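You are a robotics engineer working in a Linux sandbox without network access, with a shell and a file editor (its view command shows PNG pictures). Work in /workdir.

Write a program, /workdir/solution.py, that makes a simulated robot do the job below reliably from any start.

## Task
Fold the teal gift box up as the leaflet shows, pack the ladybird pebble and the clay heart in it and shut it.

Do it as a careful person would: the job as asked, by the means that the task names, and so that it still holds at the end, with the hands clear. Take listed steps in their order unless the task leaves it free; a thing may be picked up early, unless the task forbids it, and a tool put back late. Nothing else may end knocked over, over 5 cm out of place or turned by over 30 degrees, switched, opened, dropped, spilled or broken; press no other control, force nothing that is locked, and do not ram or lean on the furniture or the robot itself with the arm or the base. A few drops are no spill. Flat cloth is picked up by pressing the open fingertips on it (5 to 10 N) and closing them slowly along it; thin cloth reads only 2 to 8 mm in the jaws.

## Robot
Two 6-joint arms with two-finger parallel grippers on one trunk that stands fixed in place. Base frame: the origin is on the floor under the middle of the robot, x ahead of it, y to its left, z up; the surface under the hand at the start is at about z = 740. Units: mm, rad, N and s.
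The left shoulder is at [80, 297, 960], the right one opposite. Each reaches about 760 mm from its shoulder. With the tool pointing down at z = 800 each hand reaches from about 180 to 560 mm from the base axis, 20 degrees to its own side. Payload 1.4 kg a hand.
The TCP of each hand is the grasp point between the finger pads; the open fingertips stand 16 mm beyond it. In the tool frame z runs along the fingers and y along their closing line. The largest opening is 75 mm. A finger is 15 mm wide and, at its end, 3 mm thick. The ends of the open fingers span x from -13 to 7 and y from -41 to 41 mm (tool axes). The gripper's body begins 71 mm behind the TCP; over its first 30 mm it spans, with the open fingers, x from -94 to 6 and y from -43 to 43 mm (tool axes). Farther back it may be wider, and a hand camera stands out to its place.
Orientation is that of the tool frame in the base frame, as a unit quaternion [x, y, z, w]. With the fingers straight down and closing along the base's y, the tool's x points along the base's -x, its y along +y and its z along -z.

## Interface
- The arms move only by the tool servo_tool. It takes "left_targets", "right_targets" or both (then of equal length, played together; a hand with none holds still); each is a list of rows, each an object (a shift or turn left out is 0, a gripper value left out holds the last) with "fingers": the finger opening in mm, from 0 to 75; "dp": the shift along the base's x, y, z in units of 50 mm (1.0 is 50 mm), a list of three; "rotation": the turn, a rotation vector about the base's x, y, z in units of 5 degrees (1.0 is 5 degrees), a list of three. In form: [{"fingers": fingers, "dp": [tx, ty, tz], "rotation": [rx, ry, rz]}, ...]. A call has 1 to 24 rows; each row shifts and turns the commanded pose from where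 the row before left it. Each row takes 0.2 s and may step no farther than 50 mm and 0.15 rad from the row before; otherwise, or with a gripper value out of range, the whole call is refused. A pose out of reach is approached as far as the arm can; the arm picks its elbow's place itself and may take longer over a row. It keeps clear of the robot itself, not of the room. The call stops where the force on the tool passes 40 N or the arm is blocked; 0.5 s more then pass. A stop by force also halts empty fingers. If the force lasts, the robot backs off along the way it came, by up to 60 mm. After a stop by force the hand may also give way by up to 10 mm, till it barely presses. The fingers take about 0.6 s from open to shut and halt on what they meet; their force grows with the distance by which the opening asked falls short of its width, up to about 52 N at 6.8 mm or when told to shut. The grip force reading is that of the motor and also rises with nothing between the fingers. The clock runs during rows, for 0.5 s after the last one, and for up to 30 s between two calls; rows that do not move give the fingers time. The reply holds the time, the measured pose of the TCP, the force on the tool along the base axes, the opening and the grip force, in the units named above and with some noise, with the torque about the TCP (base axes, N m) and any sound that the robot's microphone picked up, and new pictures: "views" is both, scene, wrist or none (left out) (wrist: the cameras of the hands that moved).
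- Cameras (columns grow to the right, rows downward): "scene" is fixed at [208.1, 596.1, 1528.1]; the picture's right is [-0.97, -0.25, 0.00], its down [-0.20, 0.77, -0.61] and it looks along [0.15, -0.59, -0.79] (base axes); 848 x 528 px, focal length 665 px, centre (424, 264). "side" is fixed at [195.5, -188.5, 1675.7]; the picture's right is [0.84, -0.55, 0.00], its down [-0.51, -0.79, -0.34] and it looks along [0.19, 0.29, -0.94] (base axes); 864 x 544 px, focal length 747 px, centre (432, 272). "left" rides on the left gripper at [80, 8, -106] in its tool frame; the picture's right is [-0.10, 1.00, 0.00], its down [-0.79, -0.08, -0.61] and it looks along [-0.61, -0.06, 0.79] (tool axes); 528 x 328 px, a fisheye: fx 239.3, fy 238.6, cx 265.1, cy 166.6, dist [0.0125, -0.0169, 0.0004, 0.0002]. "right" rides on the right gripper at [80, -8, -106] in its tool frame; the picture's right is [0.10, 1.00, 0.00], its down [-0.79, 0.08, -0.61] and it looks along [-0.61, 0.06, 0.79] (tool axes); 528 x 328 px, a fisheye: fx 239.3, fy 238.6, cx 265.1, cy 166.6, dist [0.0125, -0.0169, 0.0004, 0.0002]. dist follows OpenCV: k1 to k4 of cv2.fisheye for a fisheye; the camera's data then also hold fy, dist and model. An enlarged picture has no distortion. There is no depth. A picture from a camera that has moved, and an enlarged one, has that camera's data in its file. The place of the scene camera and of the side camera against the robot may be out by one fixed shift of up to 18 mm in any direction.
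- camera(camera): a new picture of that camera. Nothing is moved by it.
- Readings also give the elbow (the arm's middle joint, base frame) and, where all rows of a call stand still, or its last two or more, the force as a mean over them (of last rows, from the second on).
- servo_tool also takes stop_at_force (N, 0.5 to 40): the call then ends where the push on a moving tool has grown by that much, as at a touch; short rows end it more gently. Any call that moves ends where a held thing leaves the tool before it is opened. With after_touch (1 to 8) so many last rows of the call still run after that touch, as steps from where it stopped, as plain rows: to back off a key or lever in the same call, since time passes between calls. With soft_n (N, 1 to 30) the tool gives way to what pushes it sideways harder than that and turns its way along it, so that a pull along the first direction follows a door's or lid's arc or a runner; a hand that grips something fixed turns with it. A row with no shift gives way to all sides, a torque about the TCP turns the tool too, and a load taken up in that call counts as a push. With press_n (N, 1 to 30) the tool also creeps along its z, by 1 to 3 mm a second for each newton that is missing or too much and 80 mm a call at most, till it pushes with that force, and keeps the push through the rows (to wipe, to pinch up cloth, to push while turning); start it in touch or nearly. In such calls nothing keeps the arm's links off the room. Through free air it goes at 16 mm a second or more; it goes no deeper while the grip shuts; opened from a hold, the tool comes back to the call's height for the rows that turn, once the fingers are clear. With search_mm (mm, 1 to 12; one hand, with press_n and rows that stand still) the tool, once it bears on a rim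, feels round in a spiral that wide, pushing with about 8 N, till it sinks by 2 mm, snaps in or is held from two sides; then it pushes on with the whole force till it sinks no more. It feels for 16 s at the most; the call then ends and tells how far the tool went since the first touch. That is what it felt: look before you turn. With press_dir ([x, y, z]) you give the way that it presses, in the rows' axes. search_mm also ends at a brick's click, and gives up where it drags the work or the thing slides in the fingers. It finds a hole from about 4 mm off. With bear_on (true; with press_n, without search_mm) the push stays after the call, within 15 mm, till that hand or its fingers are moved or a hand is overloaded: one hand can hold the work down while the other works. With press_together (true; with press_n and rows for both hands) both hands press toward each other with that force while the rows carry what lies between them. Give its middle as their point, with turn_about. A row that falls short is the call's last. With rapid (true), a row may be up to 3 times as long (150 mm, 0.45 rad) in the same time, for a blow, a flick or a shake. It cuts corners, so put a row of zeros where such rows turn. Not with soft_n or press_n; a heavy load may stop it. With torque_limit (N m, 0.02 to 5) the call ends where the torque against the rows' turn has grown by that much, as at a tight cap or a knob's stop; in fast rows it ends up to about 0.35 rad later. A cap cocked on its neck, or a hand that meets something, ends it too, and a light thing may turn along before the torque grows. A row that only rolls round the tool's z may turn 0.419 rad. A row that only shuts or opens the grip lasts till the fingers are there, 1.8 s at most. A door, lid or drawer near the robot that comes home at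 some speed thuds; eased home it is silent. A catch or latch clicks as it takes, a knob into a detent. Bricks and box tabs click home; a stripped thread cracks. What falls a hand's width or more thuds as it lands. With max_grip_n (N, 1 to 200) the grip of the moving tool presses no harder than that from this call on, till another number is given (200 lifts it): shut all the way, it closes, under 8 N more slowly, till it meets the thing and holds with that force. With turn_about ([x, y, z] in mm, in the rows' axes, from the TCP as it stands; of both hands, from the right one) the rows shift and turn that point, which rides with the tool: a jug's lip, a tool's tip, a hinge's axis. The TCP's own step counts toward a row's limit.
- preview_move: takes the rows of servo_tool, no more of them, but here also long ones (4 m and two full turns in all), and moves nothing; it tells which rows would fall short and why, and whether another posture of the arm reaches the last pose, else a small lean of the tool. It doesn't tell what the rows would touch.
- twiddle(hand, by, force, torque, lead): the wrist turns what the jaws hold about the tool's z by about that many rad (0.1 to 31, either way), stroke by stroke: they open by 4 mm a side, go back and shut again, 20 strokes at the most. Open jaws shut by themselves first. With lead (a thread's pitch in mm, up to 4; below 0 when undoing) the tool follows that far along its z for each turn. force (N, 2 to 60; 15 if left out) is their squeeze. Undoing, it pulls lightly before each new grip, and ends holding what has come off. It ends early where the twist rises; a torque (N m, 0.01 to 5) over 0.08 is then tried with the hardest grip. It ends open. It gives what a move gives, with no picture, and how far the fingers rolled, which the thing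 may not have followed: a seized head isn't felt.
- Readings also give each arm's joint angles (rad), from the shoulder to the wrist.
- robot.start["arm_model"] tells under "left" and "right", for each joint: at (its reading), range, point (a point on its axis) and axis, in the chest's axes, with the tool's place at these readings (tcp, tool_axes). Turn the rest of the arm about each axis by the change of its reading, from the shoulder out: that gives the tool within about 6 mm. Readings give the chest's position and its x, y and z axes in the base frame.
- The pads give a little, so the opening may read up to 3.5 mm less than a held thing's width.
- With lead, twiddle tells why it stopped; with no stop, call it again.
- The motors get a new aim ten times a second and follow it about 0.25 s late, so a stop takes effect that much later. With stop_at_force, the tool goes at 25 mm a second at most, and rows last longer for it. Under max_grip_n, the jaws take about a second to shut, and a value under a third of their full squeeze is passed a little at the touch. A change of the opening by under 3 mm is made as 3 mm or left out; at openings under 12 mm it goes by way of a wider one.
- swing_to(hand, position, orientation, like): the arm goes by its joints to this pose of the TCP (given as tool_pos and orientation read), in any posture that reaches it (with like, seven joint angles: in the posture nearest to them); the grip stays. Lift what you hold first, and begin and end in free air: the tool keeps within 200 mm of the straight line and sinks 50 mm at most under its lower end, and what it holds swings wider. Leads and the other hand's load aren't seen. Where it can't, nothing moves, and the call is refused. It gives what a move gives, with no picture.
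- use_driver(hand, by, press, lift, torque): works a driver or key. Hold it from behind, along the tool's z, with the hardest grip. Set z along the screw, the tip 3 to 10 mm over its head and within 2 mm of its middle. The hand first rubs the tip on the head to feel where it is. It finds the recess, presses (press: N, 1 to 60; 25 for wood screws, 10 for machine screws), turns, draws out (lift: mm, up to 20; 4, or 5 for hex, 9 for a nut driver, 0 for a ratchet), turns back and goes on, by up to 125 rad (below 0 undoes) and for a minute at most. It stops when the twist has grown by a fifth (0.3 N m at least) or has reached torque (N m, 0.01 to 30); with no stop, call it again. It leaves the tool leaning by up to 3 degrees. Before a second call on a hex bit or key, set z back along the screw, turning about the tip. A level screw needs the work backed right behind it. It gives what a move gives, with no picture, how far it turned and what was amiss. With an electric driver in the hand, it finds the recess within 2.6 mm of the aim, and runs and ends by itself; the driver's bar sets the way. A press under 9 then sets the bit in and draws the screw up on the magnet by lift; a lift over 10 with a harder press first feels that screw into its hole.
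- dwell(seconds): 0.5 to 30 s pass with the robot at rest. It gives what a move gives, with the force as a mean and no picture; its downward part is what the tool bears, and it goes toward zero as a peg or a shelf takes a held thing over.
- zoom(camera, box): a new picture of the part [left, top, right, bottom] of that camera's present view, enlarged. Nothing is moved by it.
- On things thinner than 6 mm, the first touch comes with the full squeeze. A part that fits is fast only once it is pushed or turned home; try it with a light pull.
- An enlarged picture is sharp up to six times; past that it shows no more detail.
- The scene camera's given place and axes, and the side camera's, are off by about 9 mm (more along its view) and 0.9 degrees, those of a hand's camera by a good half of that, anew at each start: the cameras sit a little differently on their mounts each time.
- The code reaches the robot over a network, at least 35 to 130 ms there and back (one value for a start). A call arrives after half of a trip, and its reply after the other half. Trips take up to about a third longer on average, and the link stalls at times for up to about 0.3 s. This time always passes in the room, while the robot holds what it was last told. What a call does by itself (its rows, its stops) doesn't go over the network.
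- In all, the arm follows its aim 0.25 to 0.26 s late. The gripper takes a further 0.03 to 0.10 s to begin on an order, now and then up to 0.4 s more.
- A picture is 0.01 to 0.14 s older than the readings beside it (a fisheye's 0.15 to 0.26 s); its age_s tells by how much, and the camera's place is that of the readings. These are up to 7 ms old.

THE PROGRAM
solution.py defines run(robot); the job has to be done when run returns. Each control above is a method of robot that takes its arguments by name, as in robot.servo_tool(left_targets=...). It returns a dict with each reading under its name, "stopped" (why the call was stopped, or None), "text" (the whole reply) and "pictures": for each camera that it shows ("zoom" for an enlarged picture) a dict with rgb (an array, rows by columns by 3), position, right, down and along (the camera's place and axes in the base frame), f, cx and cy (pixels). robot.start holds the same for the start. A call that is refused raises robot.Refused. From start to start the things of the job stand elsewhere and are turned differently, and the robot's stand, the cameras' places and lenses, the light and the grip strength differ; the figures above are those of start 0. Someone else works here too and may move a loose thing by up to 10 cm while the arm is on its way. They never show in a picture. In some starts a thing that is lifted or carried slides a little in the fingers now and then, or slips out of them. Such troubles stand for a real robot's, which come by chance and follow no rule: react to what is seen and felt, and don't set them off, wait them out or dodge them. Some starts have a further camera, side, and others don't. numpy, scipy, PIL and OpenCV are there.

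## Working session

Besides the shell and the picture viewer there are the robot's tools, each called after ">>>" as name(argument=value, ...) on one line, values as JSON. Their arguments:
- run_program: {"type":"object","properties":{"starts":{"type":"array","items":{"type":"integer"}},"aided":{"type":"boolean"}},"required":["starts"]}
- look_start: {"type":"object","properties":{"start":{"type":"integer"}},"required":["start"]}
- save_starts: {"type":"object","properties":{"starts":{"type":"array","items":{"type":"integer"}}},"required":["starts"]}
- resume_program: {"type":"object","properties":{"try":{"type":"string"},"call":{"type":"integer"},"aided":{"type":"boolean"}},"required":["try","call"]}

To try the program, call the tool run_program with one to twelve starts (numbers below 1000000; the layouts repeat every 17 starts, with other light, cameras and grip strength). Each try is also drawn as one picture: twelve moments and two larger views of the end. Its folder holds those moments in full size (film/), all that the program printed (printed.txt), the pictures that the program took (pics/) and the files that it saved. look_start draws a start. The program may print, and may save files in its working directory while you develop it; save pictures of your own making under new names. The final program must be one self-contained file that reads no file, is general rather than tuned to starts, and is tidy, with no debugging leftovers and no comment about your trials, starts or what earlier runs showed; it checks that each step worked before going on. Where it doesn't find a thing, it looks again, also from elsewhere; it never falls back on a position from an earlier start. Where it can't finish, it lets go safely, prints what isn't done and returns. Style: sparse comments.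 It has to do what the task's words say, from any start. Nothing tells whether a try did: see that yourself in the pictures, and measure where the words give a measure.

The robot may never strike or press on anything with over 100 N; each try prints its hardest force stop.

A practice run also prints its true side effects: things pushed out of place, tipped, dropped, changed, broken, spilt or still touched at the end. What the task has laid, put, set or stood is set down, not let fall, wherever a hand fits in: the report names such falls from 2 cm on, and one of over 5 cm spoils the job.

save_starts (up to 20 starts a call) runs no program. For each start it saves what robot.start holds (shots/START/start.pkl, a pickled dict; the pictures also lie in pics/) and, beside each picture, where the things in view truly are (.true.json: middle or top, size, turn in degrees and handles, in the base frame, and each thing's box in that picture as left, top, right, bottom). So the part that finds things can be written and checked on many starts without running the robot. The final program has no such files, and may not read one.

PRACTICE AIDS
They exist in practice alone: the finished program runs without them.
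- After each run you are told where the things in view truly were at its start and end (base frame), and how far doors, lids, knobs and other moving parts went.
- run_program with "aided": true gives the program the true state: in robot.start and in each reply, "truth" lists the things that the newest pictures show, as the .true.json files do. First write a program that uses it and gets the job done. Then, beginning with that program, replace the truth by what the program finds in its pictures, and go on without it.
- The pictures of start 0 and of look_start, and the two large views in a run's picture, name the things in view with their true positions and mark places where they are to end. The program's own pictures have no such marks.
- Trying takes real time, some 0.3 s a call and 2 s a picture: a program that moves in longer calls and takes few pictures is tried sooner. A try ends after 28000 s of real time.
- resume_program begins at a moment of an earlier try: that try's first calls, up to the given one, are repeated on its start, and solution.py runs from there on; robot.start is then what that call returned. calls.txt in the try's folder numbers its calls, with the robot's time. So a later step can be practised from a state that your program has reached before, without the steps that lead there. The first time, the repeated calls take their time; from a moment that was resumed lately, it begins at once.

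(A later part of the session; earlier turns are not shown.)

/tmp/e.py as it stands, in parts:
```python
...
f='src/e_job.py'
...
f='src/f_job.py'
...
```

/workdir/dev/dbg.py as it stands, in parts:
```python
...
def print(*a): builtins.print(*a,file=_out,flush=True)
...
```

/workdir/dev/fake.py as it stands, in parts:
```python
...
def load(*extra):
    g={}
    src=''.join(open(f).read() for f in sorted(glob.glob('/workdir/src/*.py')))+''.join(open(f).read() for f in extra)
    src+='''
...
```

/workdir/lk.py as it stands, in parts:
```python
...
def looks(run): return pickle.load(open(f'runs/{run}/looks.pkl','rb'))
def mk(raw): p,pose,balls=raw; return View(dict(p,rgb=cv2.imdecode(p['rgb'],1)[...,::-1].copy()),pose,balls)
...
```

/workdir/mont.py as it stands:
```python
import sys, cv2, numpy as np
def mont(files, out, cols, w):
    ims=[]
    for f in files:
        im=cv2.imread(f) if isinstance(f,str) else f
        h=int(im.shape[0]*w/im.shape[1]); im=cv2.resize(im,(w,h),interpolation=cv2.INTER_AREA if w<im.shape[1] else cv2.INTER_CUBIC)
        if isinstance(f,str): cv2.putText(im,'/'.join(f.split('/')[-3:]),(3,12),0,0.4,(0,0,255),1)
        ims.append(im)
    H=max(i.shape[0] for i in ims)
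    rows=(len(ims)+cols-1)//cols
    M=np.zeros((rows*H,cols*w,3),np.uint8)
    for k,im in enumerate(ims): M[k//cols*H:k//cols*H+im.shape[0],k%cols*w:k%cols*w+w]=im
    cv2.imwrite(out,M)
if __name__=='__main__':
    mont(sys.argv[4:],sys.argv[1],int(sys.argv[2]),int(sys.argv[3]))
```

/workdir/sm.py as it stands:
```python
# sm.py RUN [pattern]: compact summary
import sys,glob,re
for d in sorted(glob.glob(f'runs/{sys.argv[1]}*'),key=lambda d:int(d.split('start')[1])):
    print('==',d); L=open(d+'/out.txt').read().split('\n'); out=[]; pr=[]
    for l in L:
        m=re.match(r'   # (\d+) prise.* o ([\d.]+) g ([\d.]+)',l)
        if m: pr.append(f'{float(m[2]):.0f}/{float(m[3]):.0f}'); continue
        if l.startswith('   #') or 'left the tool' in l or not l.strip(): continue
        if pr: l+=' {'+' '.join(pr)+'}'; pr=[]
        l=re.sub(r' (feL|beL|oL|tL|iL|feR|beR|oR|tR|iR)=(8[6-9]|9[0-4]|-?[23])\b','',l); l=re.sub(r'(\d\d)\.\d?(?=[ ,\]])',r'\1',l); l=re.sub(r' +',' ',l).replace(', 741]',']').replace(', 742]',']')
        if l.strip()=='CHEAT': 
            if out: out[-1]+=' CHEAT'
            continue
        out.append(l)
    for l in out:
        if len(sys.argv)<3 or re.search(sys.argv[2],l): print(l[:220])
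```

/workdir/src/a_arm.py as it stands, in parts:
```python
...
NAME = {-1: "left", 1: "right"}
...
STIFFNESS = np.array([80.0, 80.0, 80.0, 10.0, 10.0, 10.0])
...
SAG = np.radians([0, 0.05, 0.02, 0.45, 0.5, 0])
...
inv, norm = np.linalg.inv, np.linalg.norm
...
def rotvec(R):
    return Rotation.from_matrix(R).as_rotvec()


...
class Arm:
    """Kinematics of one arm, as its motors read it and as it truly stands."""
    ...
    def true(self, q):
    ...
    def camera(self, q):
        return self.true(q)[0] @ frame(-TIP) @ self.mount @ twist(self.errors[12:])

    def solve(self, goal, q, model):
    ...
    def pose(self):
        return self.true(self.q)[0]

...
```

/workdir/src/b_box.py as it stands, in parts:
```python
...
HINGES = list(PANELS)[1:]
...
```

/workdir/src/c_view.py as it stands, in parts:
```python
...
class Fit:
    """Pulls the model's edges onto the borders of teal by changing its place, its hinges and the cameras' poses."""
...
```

>>> run_program(starts=[0,4,9,11,7], aided=true)

```text
start 0: the program ran to its end; ended at 520 s after 309 calls; force stops 0; side effects: none; picture: runs/098_start0/film.png
truly, at the start (base frame, mm): teal gift box middle [275.0, 98.0, 741.0], turned -55.0 degrees; ladybird pebble middle [363.0, 325.0, 751.0], turned -64.0 degrees; teal gift box inside top [279.0, 100.0, 743.0], turned -55.0 degrees; clay heart middle [402.0, -165.0, 748.0], turned -148.0 degrees; teal gift box right front ear middle [269.0, -30.0, 741.0], turned to -0.0 degrees (shut 90.0, open 0.0); teal gift box right outer wall middle [340.0, 4.0, 741.0], turned to -0.0 degrees (shut 90.0, open 0.0); teal gift box right wall top middle [360.0, -24.0, 741.0], turned to -0.0 degrees (shut 90.0, open 0.0); teal gift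 box right inner wall middle [379.0, -51.0, 741.0], turned to -0.0 degrees (shut 90.0, open 0.0); teal gift box front wall middle [210.0, 53.0, 741.0], turned to 0.0 degrees (shut 90.0, open 0.0); teal gift box left back ear middle [282.0, 225.0, 741.0], turned to 0.0 degrees (shut 90.0, open 0.0); teal gift box left lid wing middle [351.0, 265.0, 741.0], turned to 0.0 degrees (shut 90.0, open 0.0); teal gift box right back ear middle [397.0, 59.0, 741.0], turned to 0.0 degrees (shut 90.0, open 0.0); teal gift box left outer wall middle [210.0, 191.0, 741.0], turned to -0.0 degrees (shut 90.0, open 0.0); teal gift box back wall middle [341.0, 143.0, 741.0], turned to -0.0 degrees (shut 90.0, open 0.0); teal gift box lid middle [405.0, 188.0, 741.0], turned to -0.0 degrees (shut 90.0, open 0.0); teal gift box left wall top middle [191.0, 219.0, 741.0], turned to -0.0 degrees (shut 90.0, open 0.0)
truly, at the end (base frame, mm): teal gift box middle [428.0, -4.0, 741.0], turned -74.0 degrees; ladybird pebble middle [511.0, 327.0, 751.0], turned -34.0 degrees; teal gift box inside top [432.0, -3.0, 743.0], turned -74.0 degrees; clay heart middle [495.0, -286.0, 748.0], turned 168.0 degrees; teal gift box left inner wall middle [379.0, 168.0, 752.0], turned to 20.1 degrees (shut 90.0, open 0.0); teal gift box left lid wing middle [487.0, 110.0, 843.0], turned to 0.1 degrees (shut 90.0, open 0.0); teal gift box right front ear middle [402.0, -117.0, 769.0], turned to 0.4 degrees (shut 90.0, open 0.0); teal gift box right inner wall middle [477.0, -177.0, 752.0], turned to 19.9 degrees (shut 90.0, open 0.0); teal gift box left wall top middle [388.0, 138.0, 742.0], turned to 0.5 degrees (shut 90.0, open 0.0); teal gift box left back ear middle [458.0, 109.0, 769.0], turned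 to -0.5 degrees (shut 90.0, open 0.0); teal gift box right wall top middle [469.0, -147.0, 742.0], turned to 0.5 degrees (shut 90.0, open 0.0); teal gift box left outer wall middle [397.0, 105.0, 742.0], turned to 0.0 degrees (shut 90.0, open 0.0); teal gift box left front ear middle [346.0, 78.0, 770.0], turned to 0.6 degrees (shut 90.0, open 0.0); teal gift box right outer wall middle [459.0, -114.0, 742.0], turned to 0.0 degrees (shut 90.0, open 0.0); teal gift box right lid wing middle [538.0, -71.0, 843.0], turned to 0.7 degrees (shut 90.0, open 0.0); teal gift box right back ear middle [513.0, -86.0, 769.0], turned to -0.5 degrees (shut 90.0, open 0.0)
truly, parts that move: teal gift box right front ear turns from 90 (shut) to 0 (open) degrees: -0 at the start, -0 to 0.4 on the way, 0.4 at the end; teal gift box right outer wall turns from 90 (shut) to 0 (open) degrees: -0 at the start, -0.1 to 0.5 on the way, 0 at the end; teal gift box right wall top turns from 90 (shut) to 0 (open) degrees: -0 at the start, -0 to 10.6 on the way, 0.5 at the end; teal gift box right inner wall turns from 90 (shut) to 0 (open) degrees: -0 at the start, -0 to 44 on the way, 19.9 at the end; teal gift box front wall turns from 90 (shut) to 0 (open) degrees: 0 at the start, 0 to 127.4 on the way, 74.5 at the end; teal gift box left back ear turns from 90 (shut) to 0 (open) degrees: 0 at the start, -0.5 to 0.1 on the way, -0.5 at the end; teal gift box left lid wing turns from 90 (shut) to 0 (open) degrees: 0 at the start, 0 to 0.1 on the way, 0.1 at the end; teal gift box right back ear turns from 90 (shut) to 0 (open) degrees: 0 at the start, -0.5 to 11.1 on the way, -0.5 at the end

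start 4: the program ran to its end; ended at 343 s after 212 calls; force stops 0; side effects: none; picture: runs/098_start4/film.png
truly, at the start (base frame, mm): teal gift box middle [445.0, -62.0, 741.0], turned 13.0 degrees; ladybird pebble middle [404.0, 245.0, 751.0], turned 39.0 degrees; teal gift box inside top [445.0, -58.0, 743.0], turned 13.0 degrees; clay heart middle [579.0, -266.0, 748.0], turned -120.0 degrees; white one-by-four window frame middle [372.0, -493.0, 761.0], turned 93.0 degrees; teal gift box left lid wing middle [319.0, 70.0, 741.0], turned to 0.0 degrees (shut 90.0, open 0.0); black one-by-two brick middle [368.0, -574.0, 752.0], turned -88.0 degrees; teal gift box left back ear middle [329.0, -8.0, 741.0], turned to 0.0 degrees (shut 90.0, open 0.0); teal gift box lid middle [410.0, 92.0, 741.0], turned to -0.0 degrees (shut 90.0, open 0.0); teal gift box tuck flap middle [394.0, 164.0, 741.0], turned to -0.0 degrees (shut 90.0, open 0.0); teal gift box back wall middle [428.0, 16.0, 741.0], turned to -0.0 degrees (shut 90.0, open 0.0); orange three-by-eight building plate middle [449.0, -525.0, 745.0], turned 89.0 degrees; teal gift box left outer wall middle [334.0, -87.0, 741.0], turned to -0.0 degrees (shut 90.0, open 0.0); teal gift box left wall top middle [301.0, -95.0, 741.0], turned to -0.0 degrees (shut 90.0, open 0.0); teal gift box left inner wall middle [269.0, -102.0, 741.0], turned to -0.0 degrees (shut 90.0, open 0.0); teal gift box right lid wing middle [502.0, 112.0, 741.0], turned to 0.0 degrees (shut 90.0, open 0.0)
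truly, at the end (base frame, mm): teal gift box middle [378.0, 4.0, 742.0], turned -85.0 degrees; ladybird pebble middle [484.0, 305.0, 751.0], turned -27.0 degrees; teal gift box inside top [382.0, 5.0, 743.0], turned -85.0 degrees; clay heart middle [579.0, -266.0, 748.0], turned -120.0 degrees; teal gift box right inner wall middle [394.0, -176.0, 742.0], turned to 0.1 degrees (shut 90.0, open 0.0); teal gift box left inner wall middle [362.0, 184.0, 742.0], turned to 0.2 degrees (shut 90.0, open 0.0); teal gift box right wall top middle [391.0, -143.0, 742.0], turned to 0.0 degrees (shut 90.0, open 0.0); teal gift box left wall top middle [365.0, 152.0, 742.0], turned to -0.2 degrees (shut 90.0, open 0.0); teal gift box right outer wall middle [388.0, -109.0, 742.0], turned to 0.1 degrees (shut 90.0, open 0.0); teal gift box left outer wall middle [368.0, 118.0, 742.0], turned to 0.0 degrees (shut 90.0, open 0.0); teal gift box right front ear middle [309.0, -103.0, 743.0], turned to 0.6 degrees (shut 90.0, open 0.0); teal gift box left back ear middle [446.0, 112.0, 747.0], turned to 0.0 degrees (shut 90.0, open 0.0); teal gift box right back ear middle [464.0, -90.0, 748.0], turned to 1.1 degrees (shut 90.0, open 0.0); teal gift box left front ear middle [292.0, 98.0, 743.0], turned to 0.0 degrees (shut 90.0, open 0.0); teal gift box left lid wing middle [524.0, 112.0, 762.0], turned to 0.0 degrees (shut 90.0, open 0.0); teal gift box right lid wing middle [541.0, -76.0, 762.0], turned to -0.1 degrees (shut 90.0, open 0.0)
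truly, parts that move: teal gift box left lid wing turns from 90 (shut) to 0 (open) degrees: 0 at the start, 0 to 0 on the way, 0 at the end; teal gift box left back ear turns from 90 (shut) to 0 (open) degrees: 0 at the start, 0 to 0 on the way, 0 at the end; teal gift box lid turns from 90 (shut) to 0 (open) degrees: -0 at the start, -1 to 0.3 on the way, 0.2 at the end; teal gift box tuck flap turns from 90 (shut) to 0 (open) degrees: -0 at the start, -0 to -0 on the way, -0 at the end; teal gift box back wall turns from 90 (shut) to 0 (open) degrees: -0 at the start, -0 to 37.1 on the way, 11.9 at the end; teal gift box left outer wall turns from 90 (shut) to 0 (open) degrees: -0 at the start, -2.5 to -0 on the way, 0 at the end; teal gift box left wall top turns from 90 (shut) to 0 (open) degrees: -0 at the start, -0.3 to 0.7 on the way, -0.2 at the end; teal gift box left inner wall turns from 90 (shut) to 0 (open) degrees: -0 at the start, -0 to 1.1 on the way, 0.2 at the end

start 9: the program ran to its end; ended at 636 s after 357 calls; force stops 0; side effects: none; picture: runs/098_start9/film.png
truly, at the start (base frame, mm): teal gift box middle [432.0, 18.0, 741.0], turned 142.0 degrees; ladybird pebble middle [470.0, 266.0, 751.0], turned 176.0 degrees; teal gift box inside top [429.0, 15.0, 743.0], turned 142.0 degrees; clay heart middle [474.0, -302.0, 748.0], turned -17.0 degrees; teal gift box right wall top middle [316.0, 110.0, 741.0], turned to -0.0 degrees (shut 90.0, open 0.0); teal gift box lid middle [334.0, -106.0, 741.0], turned to -0.0 degrees (shut 90.0, open 0.0); teal gift box right inner wall middle [290.0, 130.0, 741.0], turned to -0.0 degrees (shut 90.0, open 0.0); teal gift box tuck flap middle [289.0, -164.0, 741.0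], turned to -0.0 degrees (shut 90.0, open 0.0); teal gift box right outer wall middle [342.0, 89.0, 741.0], turned to -0.0 degrees (shut 90.0, open 0.0); teal gift box right lid wing middle [261.0, -47.0, 741.0], turned to -0.0 degrees (shut 90.0, open 0.0); teal gift box right back ear middle [304.0, 20.0, 741.0], turned to 0.0 degrees (shut 90.0, open 0.0); teal gift box right front ear middle [400.0, 142.0, 741.0], turned to -0.0 degrees (shut 90.0, open 0.0); teal gift box left lid wing middle [409.0, -164.0, 741.0], turned to 0.0 degrees (shut 90.0, open 0.0); teal gift box back wall middle [383.0, -44.0, 741.0], turned to -0.0 degrees (shut 90.0, open 0.0); teal gift box left back ear middle [463.0, -106.0, 741.0], turned to 0.0 degrees (shut 90.0, open 0.0); teal gift box front wall middle [481.0, 80.0, 741.0], turned to 0.0 degrees (shut 90.0, open 0.0)
truly, at the end (base frame, mm): teal gift box middle [433.0, -16.0, 741.0], turned -117.0 degrees; ladybird pebble middle [470.0, 266.0, 751.0], turned 176.0 degrees; teal gift box inside top [437.0, -18.0, 743.0], turned -117.0 degrees; clay heart middle [474.0, -302.0, 748.0], turned -17.0 degrees; teal gift box right lid wing middle [480.0, -146.0, 837.0], turned to 1.3 degrees (shut 90.0, open 0.0); teal gift box right inner wall middle [351.0, -175.0, 752.0], turned to 19.7 degrees (shut 90.0, open 0.0); teal gift box right wall top middle [366.0, -147.0, 742.0], turned to 0.6 degrees (shut 90.0, open 0.0); teal gift box right back ear middle [437.0, -106.0, 777.0], turned to 95.4 degrees (shut 90.0, open 0.0); teal gift box right outer wall middle [381.0, -117.0, 742.0], turned to 0.0 degrees (shut 90.0, open 0.0); teal gift box right front ear middle [365.0, -69.0, 775.0], turned to 94.2 degrees (shut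 90.0, open 0.0); teal gift box left front ear middle [435.0, 69.0, 775.0], turned to 100.1 degrees (shut 90.0, open 0.0); teal gift box left inner wall middle [515.0, 145.0, 747.0], turned to 9.6 degrees (shut 90.0, open 0.0); teal gift box left wall top middle [501.0, 116.0, 742.0], turned to 0.4 degrees (shut 90.0, open 0.0); teal gift box lid middle [523.0, -62.0, 837.0], turned to 0.3 degrees (shut 90.0, open 0.0); teal gift box tuck flap middle [555.0, -78.0, 902.0], turned to -0.0 degrees (shut 90.0, open 0.0); teal gift box left outer wall middle [485.0, 86.0, 742.0], turned to 0.0 degrees (shut 90.0, open 0.0)
truly, parts that move: teal gift box right wall top turns from 90 (shut) to 0 (open) degrees: -0 at the start, -0.1 to 11.4 on the way, 0.6 at the end; teal gift box lid turns from 90 (shut) to 0 (open) degrees: -0 at the start, -0.9 to 7.8 on the way, 0.3 at the end; teal gift box right inner wall turns from 90 (shut) to 0 (open) degrees: -0 at the start, -0 to 44.5 on the way, 19.7 at the end; teal gift box tuck flap turns from 90 (shut) to 0 (open) degrees: -0 at the start, -0 to -0 on the way, -0 at the end; teal gift box right outer wall turns from 90 (shut) to 0 (open) degrees: -0 at the start, -0.1 to 0.4 on the way, 0 at the end; teal gift box right lid wing turns from 90 (shut) to 0 (open) degrees: -0 at the start, -0 to 3.2 on the way, 1.3 at the end; teal gift box right back ear turns from 90 (shut) to 0 (open) degrees: 0 at the start, -0.3 to 164.1 on the way, 95.4 at the end; teal gift box right front ear turns from 90 (shut) to 0 (open) degrees: -0 at the start, -0 to 171.6 on the way, 94.2 at the end

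start 11: the program ran to its end; ended at 262 s after 172 calls; force stops 0; side effects: none; picture: runs/098_start11/film.png
truly, at the start (base frame, mm): teal gift box middle [487.0, 58.0, 741.0], turned -80.0 degrees; ladybird pebble middle [484.0, 374.0, 751.0], turned 109.0 degrees; teal gift box inside top [491.0, 59.0, 743.0], turned -80.0 degrees; clay heart middle [560.0, -196.0, 748.0], turned -106.0 degrees; black one-by-two brick middle [468.0, -474.0, 752.0], turned -88.0 degrees; white one-by-four window frame middle [472.0, -393.0, 761.0], turned 93.0 degrees; orange three-by-eight building plate middle [549.0, -425.0, 745.0], turned 89.0 degrees; pink two-by-three brick middle [623.0, -463.0, 752.0], turned 89.0 degrees; pink two-by-three brick middle [624.0, -385.0, 752.0], turned -88.0 degrees; white two-by-three brick middle [689.0, -480.0, 752.0], turned 93.0 degrees; white two-by-three brick middle [688.0, -562.0, 752.0], turned 88.0 degrees; light blue two-by-four brick middle [687.0, -394.0, 752.0], turned -87.0 degrees; teal gift box left inner wall middle [456.0, 236.0, 741.0], turned to -0.0 degrees (shut 90.0, open 0.0); teal gift box right inner wall middle [518.0, -120.0, 741.0], turned to -0.0 degrees (shut 90.0, open 0.0)
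truly, at the end (base frame, mm): teal gift box middle [397.0, 6.0, 742.0], turned -87.0 degrees; ladybird pebble middle [484.0, 374.0, 751.0], turned 109.0 degrees; teal gift box inside top [401.0, 6.0, 743.0], turned -87.0 degrees; clay heart middle [560.0, -196.0, 748.0], turned -106.0 degrees; teal gift box left inner wall middle [387.0, 186.0, 742.0], turned to 0.2 degrees (shut 90.0, open 0.0); teal gift box right inner wall middle [408.0, -175.0, 742.0], turned to 0.0 degrees (shut 90.0, open 0.0); teal gift box left wall top middle [389.0, 154.0, 742.0], turned to -0.2 degrees (shut 90.0, open 0.0); teal gift box right wall top middle [406.0, -142.0, 742.0], turned to -0.0 degrees (shut 90.0, open 0.0); teal gift box left outer wall middle [391.0, 120.0, 742.0], turned to 0.0 degrees (shut 90.0, open 0.0); teal gift box right outer wall middle [404.0, -108.0, 742.0], turned to 0.0 degrees (shut 90.0, open 0.0); teal gift box right front ear middle [325.0, -100.0, 742.0], turned to 0.4 degrees (shut 90.0, open 0.0); teal gift box left front ear middle [313.0, 102.0, 742.0], turned to 0.0 degrees (shut 90.0, open 0.0); white one-by-four window frame middle [472.0, -393.0, 761.0], turned 93.0 degrees; teal gift box left back ear middle [469.0, 112.0, 747.0], turned to 0.0 degrees (shut 90.0, open 0.0); teal gift box right back ear middle [481.0, -91.0, 747.0], turned to 0.9 degrees (shut 90.0, open 0.0); teal gift box left lid wing middle [547.0, 109.0, 760.0], turned to 0.0 degrees (shut 90.0, open 0.0)
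truly, parts that move: teal gift box left inner wall turns from 90 (shut) to 0 (open) degrees: -0 at the start, -0 to 0.8 on the way, 0.2 at the end; teal gift box right inner wall turns from 90 (shut) to 0 (open) degrees: -0 at the start, -0 to 0.1 on the way, 0 at the end; teal gift box left front ear turns from 90 (shut) to 0 (open) degrees: -0 at the start, -0 to -0 on the way, 0 at the end; teal gift box left wall top turns from 90 (shut) to 0 (open) degrees: -0 at the start, -0.3 to 0.4 on the way, -0.2 at the end; teal gift box left outer wall turns from 90 (shut) to 0 (open) degrees: -0 at the start, -1.7 to -0 on the way, 0 at the end; teal gift box front wall turns from 90 (shut) to 0 (open) degrees: 0 at the start, 0 to 0 on the way, -0 at the end; teal gift box left back ear turns from 90 (shut) to 0 (open) degrees: 0 at the start, 0 to 0 on the way, 0 at the end; teal gift box right front ear turns from 90 (shut) to 0 (open) degrees: -0 at the start, -0 to 0.5 on the way, 0.4 at the end

start 7: the program ran to its end; ended at 457 s after 272 calls; force stops 0; side effects: none; picture: runs/098_start7/film.png
truly, at the start (base frame, mm): teal gift box middle [364.0, -8.0, 741.0], turned -98.0 degrees; ladybird pebble middle [286.0, 249.0, 751.0], turned -126.0 degrees; teal gift box inside top [368.0, -8.0, 743.0], turned -98.0 degrees; clay heart middle [290.0, -398.0, 748.0], turned -104.0 degrees; teal gift box right inner wall middle [340.0, -187.0, 741.0], turned to -0.0 degrees (shut 90.0, open 0.0); teal gift box right wall top middle [345.0, -154.0, 741.0], turned to -0.0 degrees (shut 90.0, open 0.0); teal gift box right outer wall middle [349.0, -121.0, 741.0], turned to -0.0 degrees (shut 90.0, open 0.0); teal gift box right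 back ear middle [428.0, -118.0, 741.0], turned to 0.0 degrees (shut 90.0, open 0.0); teal gift box right lid wing middle [507.0, -122.0, 741.0], turned to 0.0 degrees (shut 90.0, open 0.0); teal gift box right front ear middle [273.0, -98.0, 741.0], turned to -0.0 degrees (shut 90.0, open 0.0); teal gift box left front ear middle [300.0, 103.0, 741.0], turned to -0.0 degrees (shut 90.0, open 0.0); teal gift box front wall middle [286.0, 3.0, 741.0], turned to 0.0 degrees (shut 90.0, open 0.0); teal gift box back wall middle [443.0, -18.0, 741.0], turned to -0.0 degrees (shut 90.0, open 0.0); teal gift box left outer wall middle [379.0, 105.0, 741.0], turned to -0.0 degrees (shut 90.0, open 0.0); teal gift box left wall top middle [384.0, 139.0, 741.0], turned to -0.0 degrees (shut 90.0, open 0.0); teal gift box lid middle [520.0, -28.0, 741.0], turned to -0.0 degrees (shut 90.0, open 0.0)
truly, at the end (base frame, mm): teal gift box middle [415.0, -4.0, 741.0], turned -81.0 degrees; ladybird pebble middle [492.0, 297.0, 751.0], turned -29.0 degrees; teal gift box inside top [419.0, -3.0, 743.0], turned -81.0 degrees; clay heart middle [290.0, -398.0, 748.0], turned -104.0 degrees; teal gift box left inner wall middle [386.0, 173.0, 752.0], turned to 20.1 degrees (shut 90.0, open 0.0); teal gift box right inner wall middle [444.0, -180.0, 752.0], turned to 20.3 degrees (shut 90.0, open 0.0); teal gift box left lid wing middle [483.0, 103.0, 844.0], turned to -0.0 degrees (shut 90.0, open 0.0); teal gift box right front ear middle [375.0, -113.0, 769.0], turned to 0.3 degrees (shut 90.0, open 0.0); teal gift box left wall top middle [391.0, 142.0, 742.0], turned to 0.6 degrees (shut 90.0, open 0.0); teal gift box right wall top middle [439.0, -150.0, 742.0], turned to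 0.6 degrees (shut 90.0, open 0.0); teal gift box left back ear middle [456.0, 106.0, 769.0], turned to -0.2 degrees (shut 90.0, open 0.0); teal gift box left front ear middle [343.0, 87.0, 770.0], turned to 0.7 degrees (shut 90.0, open 0.0); teal gift box left outer wall middle [396.0, 109.0, 742.0], turned to 0.0 degrees (shut 90.0, open 0.0); teal gift box right outer wall middle [433.0, -116.0, 742.0], turned to 0.0 degrees (shut 90.0, open 0.0); teal gift box right lid wing middle [514.0, -83.0, 844.0], turned to 0.6 degrees (shut 90.0, open 0.0); teal gift box right back ear middle [489.0, -94.0, 769.0], turned to -0.1 degrees (shut 90.0, open 0.0)
truly, parts that move: teal gift box right inner wall turns from 90 (shut) to 0 (open) degrees: -0 at the start, -0 to 44.7 on the way, 20.3 at the end; teal gift box right wall top turns from 90 (shut) to 0 (open) degrees: -0 at the start, -0 to 11.3 on the way, 0.6 at the end; teal gift box right outer wall turns from 90 (shut) to 0 (open) degrees: -0 at the start, -0.1 to 0.4 on the way, 0 at the end; teal gift box right back ear turns from 90 (shut) to 0 (open) degrees: 0 at the start, -0.1 to 9.2 on the way, -0.1 at the end; teal gift box right lid wing turns from 90 (shut) to 0 (open) degrees: 0 at the start, 0 to 3.1 on the way, 0.6 at the end; teal gift box right front ear turns from 90 (shut) to 0 (open) degrees: -0 at the start, -0 to 0.3 on the way, 0.3 at the end; teal gift box left front ear turns from 90 (shut) to 0 (open) degrees: -0 at the start, -0 to 0.8 on the way, 0.7 at the end; teal gift box front wall turns from 90 (shut) to 0 (open) degrees: 0 at the start, 0 to 127.3 on the way, 74.5 at the end
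```

```bash
cd /workdir; python3 sm.py 098 | grep -v "cal \|MARK sur" | cut -c1-190
```

```text
== runs/098_start0
86 ladybird pebble [353 325 -64] 751 0 err [0.1 1.9] 4
94 carry [275, 98] -55 0 
99 ladybird pebble [501 327 -34] 751 0 err [-0.3 1.6] 4
103 clay heart [ 392 -164 -148] 748 0 err [ 1.1 -0.3] -2
111 carry [275, 98] -55 0 
116 clay heart [ 485 -285 -192] 748 0 err [ 0.4 -1.4] 0
122 prepare [265 98 -55] | err [ 1. -0.1 -0.1] sh 0.82 
MARK parked 122 t=168 cpu=11
132 push [295 -26 -87 ] | err [ 0.7 -0.4 0.1] sh 0.95 
MARK prepare 132 t=190 cpu=12
145 prise [306, -27] -87 0 back=29 beR=11 {70/14 69/15 69/12 68/13 64/10 59/9}
151 raise_back [296 -26 -87 ] back=7 | err [-1. -0.3 0.2] sh 0.62 
156 wall [303, -27] -88 0 lid=8 wR=3
162 raise_back [292 -26 -88] back=77 | err [-2.1 2.8 0.4] sh 0.71  CHEAT
169 raise_walls [292 -27 -88] | err [1. 0.9 0.1] sh 0.84 
MARK back 169 t=260 cpu=14
179 push [363 -7.6 -86] | err [1.3 0.4 0. ] sh 0.88 
189 push [402 -0.6 -88] | err [1.8 0.4 0. ] sh 0.89 
MARK station 189 t=300 cpu=15
201 prise [412, 1.0] -89 0 iL=44 {68/14 67/16 67/14 61/6 60/15 60/13 60/14}
207 lift_flap [402 1.2 -88] iL=20 | err [0.9 1. 0.1] tL=10 iL=-11 sh 0.85  CHEAT
219 prise [412, -1.0] -89 0 iR=44 {68/14 68/12 68/14 64/11 61/13 60/14 60/14}
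225 lift_flap [402 0.2 -88] iR=20 | err [0.6 1.4 0.1] tR=9 iR=-11 sh 0.84  CHEAT
MARK flaps 225 t=352 cpu=16
235 prise [412, 0.0] -89 0 front=28 {68/13 68/14 67/13 67/13 63/10}
241 raise_front [403 0.5 -88] | err [1.1 0.9 0. ] sh 0.81 
247 wall [424, -2.0] -81 0 front=12
255 raise_front [414 -1.3 -80] | err [0.3 1.4 0.1] sh 0.79 
261 wall [432, -2.0] -75 0 front=127
269 raise_front [422 -1.8 -75] | err [1.1 1. 0. ] sh 0.88 
MARK raise_walls 269 t=456 cpu=19
trouble: the right arm can't reach [ 543 -106 770]
279 recover [421 -2.5 -74] | err [1.8 1.1 0.1] sh 0.88 
trouble: the right arm can't reach [ 543 -106 770]
289 recover [420 -2.9 -74] | err [1.7 1. 0.1] sh 0.89 
trouble: the right arm can't reach [ 543 -106 770]
299 recover [419 -3.5 -74] | err [1.5 1.1 0.1] sh 0.89 
trouble: the right arm can't reach [ 542 -106 770]
309 recover [418 -3.9 -74] | err [1.5 1. 0.1] sh 0.88 
TROUBLE the right arm can't reach [ 542 -106 770]
== runs/098_start4
86 ladybird pebble [411 237 38] 751 0 err [0. 2.2] 178
94 carry [445, -62] 13 0 
99 ladybird pebble [492 296 -27] 751 0 err [-0. 1.9] -2
105 prepare [448 -70 12] | err [-0.5 0.1 0. ] sh 0.76 
MARK parked 105 t=151 cpu=11
115 push [412 -44 -23] | err [ 0.1 -0.2 -0.1] sh 0.91 
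125 push [387 -12 -75 ] | err [-0.2 0.5 -0. ] sh 0.91 
135 push [384 -3.2 -86] | err [ 0.4 0.6 -0. ] sh 0.90 
MARK prepare 135 t=215 cpu=13
148 prise [381, 4.0] -86 0 back=29 beR=11 {68/14 68/13 68/11 66/10 54/15 54/13}
154 raise_back [384 -3.2 -86] back=8 | err [-3.4 1.6 0.4] sh 0.76  CHEAT
trouble: the right arm can't reach [596 -70 779]
162 recover [384 -3.2 -86] tilt 7 | err [ 2.3 0.8 -0. ] sh 0.54 
171 prise [380, 4.0] -85 0 {52/2 29/0}
177 raise_back [384 -3.2 -86] back=4 | err [-1.5 -0.1 0.2] sh 0.67 
188 prise [380, 4.0] -85 1 back=37 {69/15 68/12 68/16 67/12 60/8 54/11}
194 raise_back [383 -3.2 -86] back=11 | err [-3.8 1.8 0.3] sh 0.68  CHEAT
trouble: the right arm can't reach [594 -69 787]
202 recover [383 -3.2 -86] | err [ 0.3 0.8 -0.1] sh 0.75 
trouble: the right arm can't reach [595 -68 783]
212 recover [382 -3.2 -85] | err [ 0.2 1. -0.1] sh 0.78 
TROUBLE the right arm can't reach [595 -68 783]
== runs/098_start7
86 ladybird pebble [ 283 250 -126] 751 0 err [-0.3 0.2] 0
94 carry [364, -8.0] -98 0 
99 ladybird pebble [490 297 -29] 751 0 err [-1.6 2.6] -1
105 prepare [361 -6.7 -97] | err [-0.5 0.6 -0. ] sh 0.80 
MARK parked 105 t=145 cpu=9
MARK prepare 105 t=145 cpu=9
118 prise [364, -8.0] -98 0 back=30 beR=9 {71/16 71/13 70/15 69/14 63/9 58/8}
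124 raise_back [361 -6.7 -97] back=7 | err [-1.9 0.6 0.1] sh 0.76 
129 wall [360, -7.0] -99 0 lid=7 wR=3
135 raise_back [356 -5.9 -99] back=77 | err [-1.7 1.4 0.2] sh 0.79 
142 raise_walls [356 -6. -99] | err [-0. -0. -0.1] sh 0.86 
MARK back 142 t=214 cpu=11
152 push [398 3.9 -93] | err [ 0.6 -0. -0. ] wR=2 sh 0.93 
MARK station 152 t=234 cpu=12
164 prise [401, 5.0] -94 0 iL=44 {68/16 67/14 66/13 65/10 61/13 60/14 59/14}
170 lift_flap [398 4.9 -93] iL=20 | err [-0.3 0. -0. ] tL=9 iL=-10 sh 0.86  CHEAT
182 prise [401, 2.0] -93 0 iR=45 {68/16 67/14 67/12 63/10 61/12 60/13 59/12}
188 lift_flap [398 3.9 -93] iR=20 | err [-0.2 0.3 0. ] tR=6 iR=-7 sh 0.86  CHEAT
MARK flaps 188 t=285 cpu=13
198 prise [400, 3.0] -94 0 front=29 {71/16 70/14 70/15 66/10 61/9}
204 raise_front [399 3.7 -93] | err [-0.2 0. -0.1] sh 0.81 
210 wall [411, 0.0] -86 0 front=11
218 raise_front [408 0.9 -86] | err [ 0.1 0.2 -0. ] sh 0.83 
224 wall [418, -2.0] -81 0 front=127
232 raise_front [415 -0.9 -81] | err [0.1 0.3 0. ] sh 0.91 
MARK raise_walls 232 t=392 cpu=15
trouble: the right arm can't reach [ 522 -118 771]
242 recover [415 -1.3 -81] | err [ 0.4 0.3 -0. ] sh 0.92 
trouble: the right arm can't reach [ 522 -119 771]
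252 recover [413 -2. -81] | err [ 0.5 0.5 -0. ] sh 0.93 
trouble: the right arm can't reach [ 522 -119 771]
262 recover [413 -2.3 -81 ] | err [ 0.3 0.4 -0. ] sh 0.92 
trouble: the right arm can't reach [ 521 -119 771]
272 recover [411 -3. -80] | err [ 0.8 0.6 -0. ] sh 0.92 
TROUBLE the right arm can't reach [ 521 -119 771]
== runs/098_start9
88 prepare [ 436 15 -218] | err [ 0.2 -0.1 -0. ] sh 0.74 
MARK parked 88 t=123 cpu=10
98 push [ 395 16 -183] | err [-1.5 0.5 0.3] sh 0.91 
108 push [ 393 27 -153] | err [0.1 0.7 0.1] sh 0.91 
118 push [ 383 6.9 -103] | err [ 0.2 -0.3 -0. ] sh 0.90 
128 push [382 1.7 -92] | err [ 0.5 -0.3 0.1] sh 0.90 
MARK prepare 128 t=207 cpu=12
141 prise [378, 4.0] -92 0 back=28 beR=15 {68/13 68/12 67/10 66/14 66/10 56/8}
147 raise_back [383 1.7 -92] back=6 | err [-3.9 0.3 0.5] sh 0.76  CHEAT
152 wall [375, 4.0] -93 0 lid=8 wR=3
158 raise_back [380 1.8 -93] back=77 | err [-3.2 1.5 0.6] back=-2 wR=2 sh 0.80  CHEAT
165 raise_walls [380 1.7 -93] | err [ 0.6 -0.2 -0. ] sh 0.90 
MARK back 165 t=279 cpu=14
175 push [401 0.6 -91] | err [ 0.8 -0.4 0.2] sh 0.88 
MARK station 175 t=298 cpu=15
187 prise [397, 6.0] -91 0 iL=10 {70/15 69/13 69/11 68/10 61/6 0/26}
193 lift_flap [402 -0.5 -90] iL=10 | err [ 0.4 -0.3 0. ] sh 0.84 
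205 prise [397, 1.0] -90 0 iR=44 {67/14 67/12 67/10 65/10 61/8 60/12 59/10}
211 lift_flap [401 -1.7 -90] iR=20 | err [ 0.3 0.1 -0. ] tR=8 iR=-10 sh 0.86  CHEAT
MARK flaps 211 t=350 cpu=16
221 prise [397, 1.0] -90 0 front=33 {70/15 70/13 69/10 69/14 68/10}
227 raise_front [402 -1.7 -90] | err [0.2 0.1 0. ] sh 0.81 
233 wall [400, 0.0] -88 0 front=133
241 raise_front [404 -2.8 -88] | err [ 0.6 -0.3 -0. ] sh 0.92 
MARK raise_walls 241 t=418 cpu=18
247 ear [400, -1.0] -88 0 back=57 beR=164
253 turn_ear [405 -3.3 -88] back=59 beR=96 | err [ 0.4 2.6 -0.1] front=-2 sh 0.66  CHEAT
257 ear [400, -1.0] -88 0 front=71 feR=172
263 turn_ear [405 -3.3 -88] front=71 feR=100 | err [ 1.3 1.5 -0. ] sh 0.58 
270 turn_ears [406 -4.2 -88] feR=100 | err [0.4 0.2 0. ] sh 0.91 
276 ear [400, -2.0] -88 0 back=43 beL=172 feR=100
282 turn_ear [405 -4.4 -88] beL=101 feR=100 | err [-2.3 -2.8 -0.3] front=-3 sh 0.73  CHEAT
286 ear [414, -7.0] -100 0 front=76
294 turn_ear [ 420 -9.8 -100] front=76 | err [-0.6 -1.8 -0.2] front=-9 sh 0.72  CHEAT
298 ear [428, -13] -111 0 front=82
306 turn_ear [ 433 -16 -111] front=79 | err [-4.4 -3. -0.6] sh 0.73  CHEAT
310 ear [434, -18] -117 0 front=85 feL=85 feR=96
316 turn_ear [ 438 -20 -117 ] feL=48 feR=95 | err [ 0.4 0.2 -0.1] sh 0.68 
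320 ear [434, -18] -117 0 front=74 feL=172 feR=95
326 turn_ear [ 438 -20 -117 ] front=74 feL=100 feR=95 | err [ 0.6 0.6 -0.1] sh 0.67 
333 turn_ears [ 438 -18 -117] | err [ 0.8 -0.5 0. ] sh 0.91 
MARK turn_ears 333 t=618 cpu=33
trouble: the left arm can't reach [468 28 828]
339 recover [ 438 -18 -117] | err [ 0.8 -0.3 0. ] sh 0.92 
trouble: the left arm can't reach [468 29 828]
345 recover [ 438 -18 -117] iL=10 | err [ 0.8 -0.3 0. ] sh 0.92 
trouble: the left arm can't reach [468 29 828]
351 recover [ 438 -18 -117] iL=10 | err [ 0.8 -0.3 0. ] sh 0.92 
trouble: the left arm can't reach [468 29 828]
357 recover [ 438 -18 -117] iL=10 | err [ 0.8 -0.3 0. ] sh 0.92 
TROUBLE the left arm can't reach [468 29 828]
== runs/098_start11
88 prepare [491 52 -80] | err [-0.3 0.7 -0. ] sh 0.78 
MARK parked 88 t=121 cpu=9
98 push [403 0.9 -88] | err [ 0.2 0.3 -0. ] sh 0.89 
MARK prepare 98 t=142 cpu=10
111 prise [401, 5.0] -88 0 back=29 beR=11 {70/17 70/15 69/12 68/11 63/10 54/16}
117 raise_back [404 1. -88] back=7 | err [-2.9 1.5 0.3] sh 0.83  CHEAT
trouble: the right arm can't reach [613 -74 779]
125 recover [403 1.2 -88] tilt 7 | err [ 1.8 1.6 -0.1] sh 0.51 
138 prise [400, 5.0] -88 0 back=34 beR=4 {58/13 58/12 58/10 54/15 54/14 54/14}
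144 raise_back [402 0.9 -88] back=9 | err [-2.7 1.5 0.2] sh 0.80  CHEAT
trouble: the right arm can't reach [611 -73 783]
152 recover [402 1.6 -88 ] | err [-0.3 0.2 0.1] sh 0.84 
trouble: the right arm can't reach [611 -71 782]
162 recover [401 1.7 -87] | err [-0. 0.6 0. ] sh 0.85 
trouble: the right arm can't reach [611 -69 783]
172 recover [400 1.7 -87] | err [0.1 0.5 0. ] sh 0.84 
TROUBLE the right arm can't reach [611 -69 783]
```

```bash
cd /workdir && rm -f v/m.png; ls runs/098_start9/*.jpg | tr '\n' ' ' | sed 's#runs/098_start9/##g'; python3 mont.py v/m.png 3 560 runs/098_start9/p257* runs/098_start9/p282* runs/098_start9/p286* runs/098_start9/p298* runs/098_start7/p210* runs/098_start7/p224*; grep -n ">>" runs/098_start9/out.txt | tail -8
```

```text
p082_cal.jpg p088_prepare.jpg p098_push.jpg p108_push.jpg p118_push.jpg p128_push.jpg p141_prise.jpg p147_raise_back.jpg p152_wall.jpg p158_raise_back.jpg p165_raise_walls.jpg p175_push.jpg p187_prise.jpg p193_lift_flap.jpg p205_prise.jpg p211_lift_flap.jpg p221_prise.jpg p227_raise_front.jpg p233_wall.jpg p241_raise_front.jpg p247_ear.jpg p253_turn_ear.jpg p257_ear.jpg p263_turn_ear.jpg p270_turn_ears.jpg p276_ear.jpg p282_turn_ear.jpg p286_ear.jpg p294_turn_ear.jpg p298_ear.jpg p306_turn_ear.jpg p310_ear.jpg p316_turn_ear.jpg p320_ear.jpg p326_turn_ear.jpg p333_turn_ears.jpg p339_recover.jpg p345_recover.jpg p351_recover.jpg p357_recover.jpg 33:  >> 184 stopped in row 3 (left hand): the held thing left the tool; the commanded pose is now the measured one
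```

View /workdir/v/m.png

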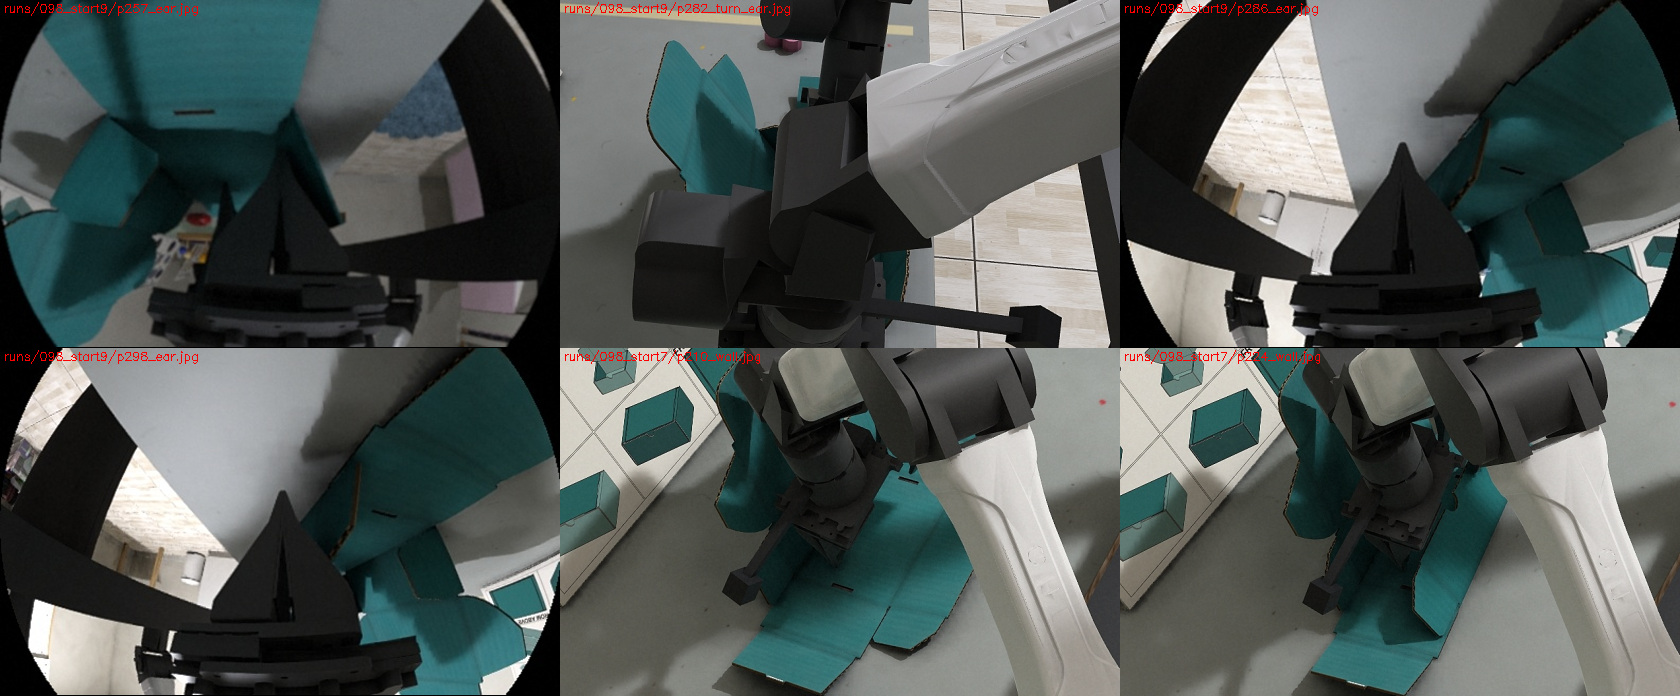

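```bash
cd /workdir && cat lk.py; cat > t20.py <<'EOF'
from lk import *
import glob
D=[]
for d in sorted(glob.glob('runs/098_start*')):
    for L in pickle.load(open(d+'/looks.pkl','rb')):
        P,A,tilt=L['true']
        if tilt>1: continue
        ang={**L['got'][1],**A}
        for raw,h in zip(L['raw'][:2],NAME):
            a=Arm.__new__(Arm); vars(a).update(L['arms'][h])
            v=mk(raw); p0=v.pose.copy(); f=Fit([v],P,ang,np.zeros(3+len(HINGES)),(6,.03),(16,12,8,5,3))
            if f.share<.7 or f.matched.sum()<50: continue
            D.append((d[-7:],L['n'],L['who'],h,L['arms'][h],p0,v.pose,f.information[-6:,-6:],L['last']))
pickle.dump(D,open('v/D.pkl','wb')); print(len(D),sum(d[4]['load'].any() for d in D))
EOF
OMP_NUM_THREADS=1 python3 t20.py
```

```text
# lk.py RUN n n ... : overlay of looks
from t15 import *
def looks(run): return pickle.load(open(f'runs/{run}/looks.pkl','rb'))
def mk(raw): p,pose,balls=raw; return View(dict(p,rgb=cv2.imdecode(p['rgb'],1)[...,::-1].copy()),pose,balls)
def tile(ims,cols,w=420):
    ims=[cv2.resize(i,(w,int(w*i.shape[0]/i.shape[1])),interpolation=cv2.INTER_AREA) for i in ims]; rows=[]
    for k in range(0,len(ims),cols):
        r=ims[k:k+cols]; h=max(i.shape[0] for i in r); rows.append(np.hstack([np.pad(i,((0,h-i.shape[0]),(0,0),(0,0))) for i in r]+[np.zeros((h,w*(cols-len(r)),3),'u1')]))
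    cv2.imwrite('v/m.png',np.vstack(rows))
if __name__=='__main__':
    L=looks(sys.argv[1]); ims=[]
    for n in sys.argv[2:]:
        d=[d for d in L if d['n']<int(n)][-1]
        for raw in d['raw'][:2]:
            im=overlay(mk(raw),folded(d['got'][1],d['got'][0])); cv2.putText(im,f"{n} {d['who']}",(5,20),0,.6,(0,0,255),2); ims.append(im)
    tile(ims,4)
144 18
```

```bash
cd /workdir && cat > t21.py <<'EOF'
from lk import *
D=pickle.load(open('v/D.pkl','rb'))
def arm(d): a=Arm.__new__(Arm); vars(a).update(d); return a
for run,n,who,h,ad,p0,p1,I,last in D:
    a=arm(ad)
    if not a.load.any(): continue
    T,pts,ax=a.true(a.q); tq=np.c_[np.cross(ax,T[:3,3]-pts),ax]@a.load/1000
    qc=a.solve(a.command,a.q,a.nominal)[0]; tm=STIFFNESS*(qc-a.q)
    C=inv(a.camera(a.links))@p0
    def res(dq): E=inv(a.camera(a.links+dq)@C)@p1; return np.r_[E[:3,3],rotvec(E[:3,:3])]
    W=inv(np.linalg.cholesky(inv(I)+np.diag(np.repeat([.7,.003],3)**2)))
    s=least_squares(lambda x:np.r_[W@res(np.radians(x)),x/[.3,.3,.3,1,1,.5]],np.zeros(6))
    print(run,n,who[:9],h,'tq',tq,tm,'dq',(s.x*10).round(),[round(norm(W@res(-k*SAG*tq)),1) for k in (0,.5,1,1.5)],round(norm(s.fun[:6]),1))
EOF
OMP_NUM_THREADS=1 python3 t21.py | sed 's/np.float64//g'
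```

```text
_start0 147 raise_bac -1 tq [0.  5.  3.5 1.4 1.1 0.1] [0.1 5.8 3.2 1.5 1.1 0.1] dq [ -1.  -3.  -0. -13.  -3.  -1.] [(11.2), (7.9), (4.8), (2.8)] 0.9
_start0 158 raise_bac -1 tq [0.  5.  3.5 1.4 1.1 0.1] [-0.   5.8  3.3  1.5  1.1  0. ] dq [  0.  -4.  -1. -10.  -2.  -1.] [(11.6), (8.5), (5.5), (3.2)] 1.2
start11 113 raise_bac -1 tq [0.  6.9 4.1 0.9 1.3 0.1] [0.4 8.  4.5 0.8 1.3 0.1] dq [-2. -1. -1. -9. -8. -0.] [(8.3), (5.0), (2.7), (4.0)] 0.5
start11 140 raise_bac -1 tq [0.  6.9 4.1 0.9 1.3 0.1] [0.2 8.3 4.5 0.8 1.3 0.1] dq [-1. -2. -1. -8. -8. -0.] [(7.9), (4.5), (2.0), (3.7)] 0.6
_start4 150 raise_bac -1 tq [-0.   6.5  4.   1.   1.2  0.1] [0.6 7.8 4.1 1.  1.3 0.1] dq [  0.  -1.  -0. -13.  -5.   1.] [(9.7), (6.4), (3.7), (3.5)] 1.0
_start4 173 raise_bac -1 tq [-0.   6.5  4.   1.1  1.2  0.1] [0.1 7.6 3.9 1.1 1.3 0.1] dq [ 2. -3. -2. -9. -3.  2.] [(10.9), (7.4), (4.2), (2.6)] 0.8
_start4 190 raise_bac -1 tq [-0.   6.5  4.   1.1  1.2  0.1] [0.1 7.5 4.2 1.1 1.3 0.1] dq [  0.  -2.   0. -14.  -6.   2.] [(10.8), (7.4), (4.5), (3.3)] 1.4
_start7 120 raise_bac -1 tq [0.  6.7 3.9 0.6 1.4 0.1] [0.4 7.7 4.2 0.6 1.4 0.1] dq [ -2.  -2.  -0.  -6. -11.   0.] [(7.1), (4.3), (2.6), (3.9)] 0.9
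_start7 131 raise_bac -1 tq [0.  6.7 3.8 0.6 1.4 0.1] [0.4 7.7 4.3 0.5 1.4 0.1] dq [ -1.  -3.  -1.  -3. -10.  -0.] [(6.9), (4.1), (1.6), (2.3)] 0.9
_start9 143 raise_bac -1 tq [0.  6.7 3.9 0.7 1.3 0.1] [0.1 7.8 4.1 0.7 1.3 0.1] dq [ -2.  -2.  -2. -10.  -6.   1.] [(9.9), (7.0), (4.7), (4.2)] 0.6
_start9 154 raise_bac -1 tq [0.  6.7 3.9 0.7 1.3 0.1] [0.1 7.8 4.1 0.7 1.3 0.1] dq [-1. -3. -2. -8. -5.  1.] [(9.6), (6.7), (4.1), (2.9)] 0.8
_start9 249 turn_ear -1 tq [0.1 8.  4.7 1.2 0.9 0. ] [ 0.   6.3  9.8  0.8  1.1 -0.1] dq [-1. -6. -4. -9. -5.  1.] [(15.6), (11.6), (7.6), (3.8)] 0.8
_start9 259 turn_ear -1 tq [0.1 8.  4.7 1.2 0.9 0. ] [ 0.1  6.2  9.9  0.8  1.1 -0.1] dq [ -1.  -6.  -4. -10.  -4.   2.] [(15.1), (11.0), (7.1), (3.5)] 0.8
_start9 278 turn_ear 1 tq [0.1 8.  4.8 1.3 0.8 0.1] [0.4 9.4 4.8 1.3 0.8 0.1] dq [-1. -3. -4. -8. -3.  2.] [(11.1), (7.0), (3.3), (3.2)] 0.7
_start9 288 turn_ear 1 tq [0.1 8.  4.8 1.3 0.7 0.1] [0.9 9.3 5.2 1.3 0.6 0.1] dq [-2. -3. -4. -7. -4.  1.] [(11.8), (7.7), (4.0), (2.9)] 0.9
_start9 300 turn_ear 1 tq [0.1 8.  4.9 1.3 0.7 0.1] [1.1 9.5 5.  1.3 0.4 0.1] dq [-2. -4. -3. -7. -2.  1.] [(11.1), (7.3), (4.0), (3.4)] 0.7
_start9 312 turn_ear 1 tq [0.1 8.  4.9 1.3 0.6 0.1] [1.2 9.6 5.  1.3 0.3 0.1] dq [-2. -4. -3. -7.  1.  2.] [(10.9), (7.3), (4.5), (4.5)] 0.7
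_start9 322 turn_ear 1 tq [0.1 8.  4.9 1.3 0.6 0.1] [1.2 9.6 5.  1.3 0.3 0.1] dq [-2. -4. -3. -8.  2.  3.] [(10.9), (7.3), (4.7), (4.9)] 0.6
```

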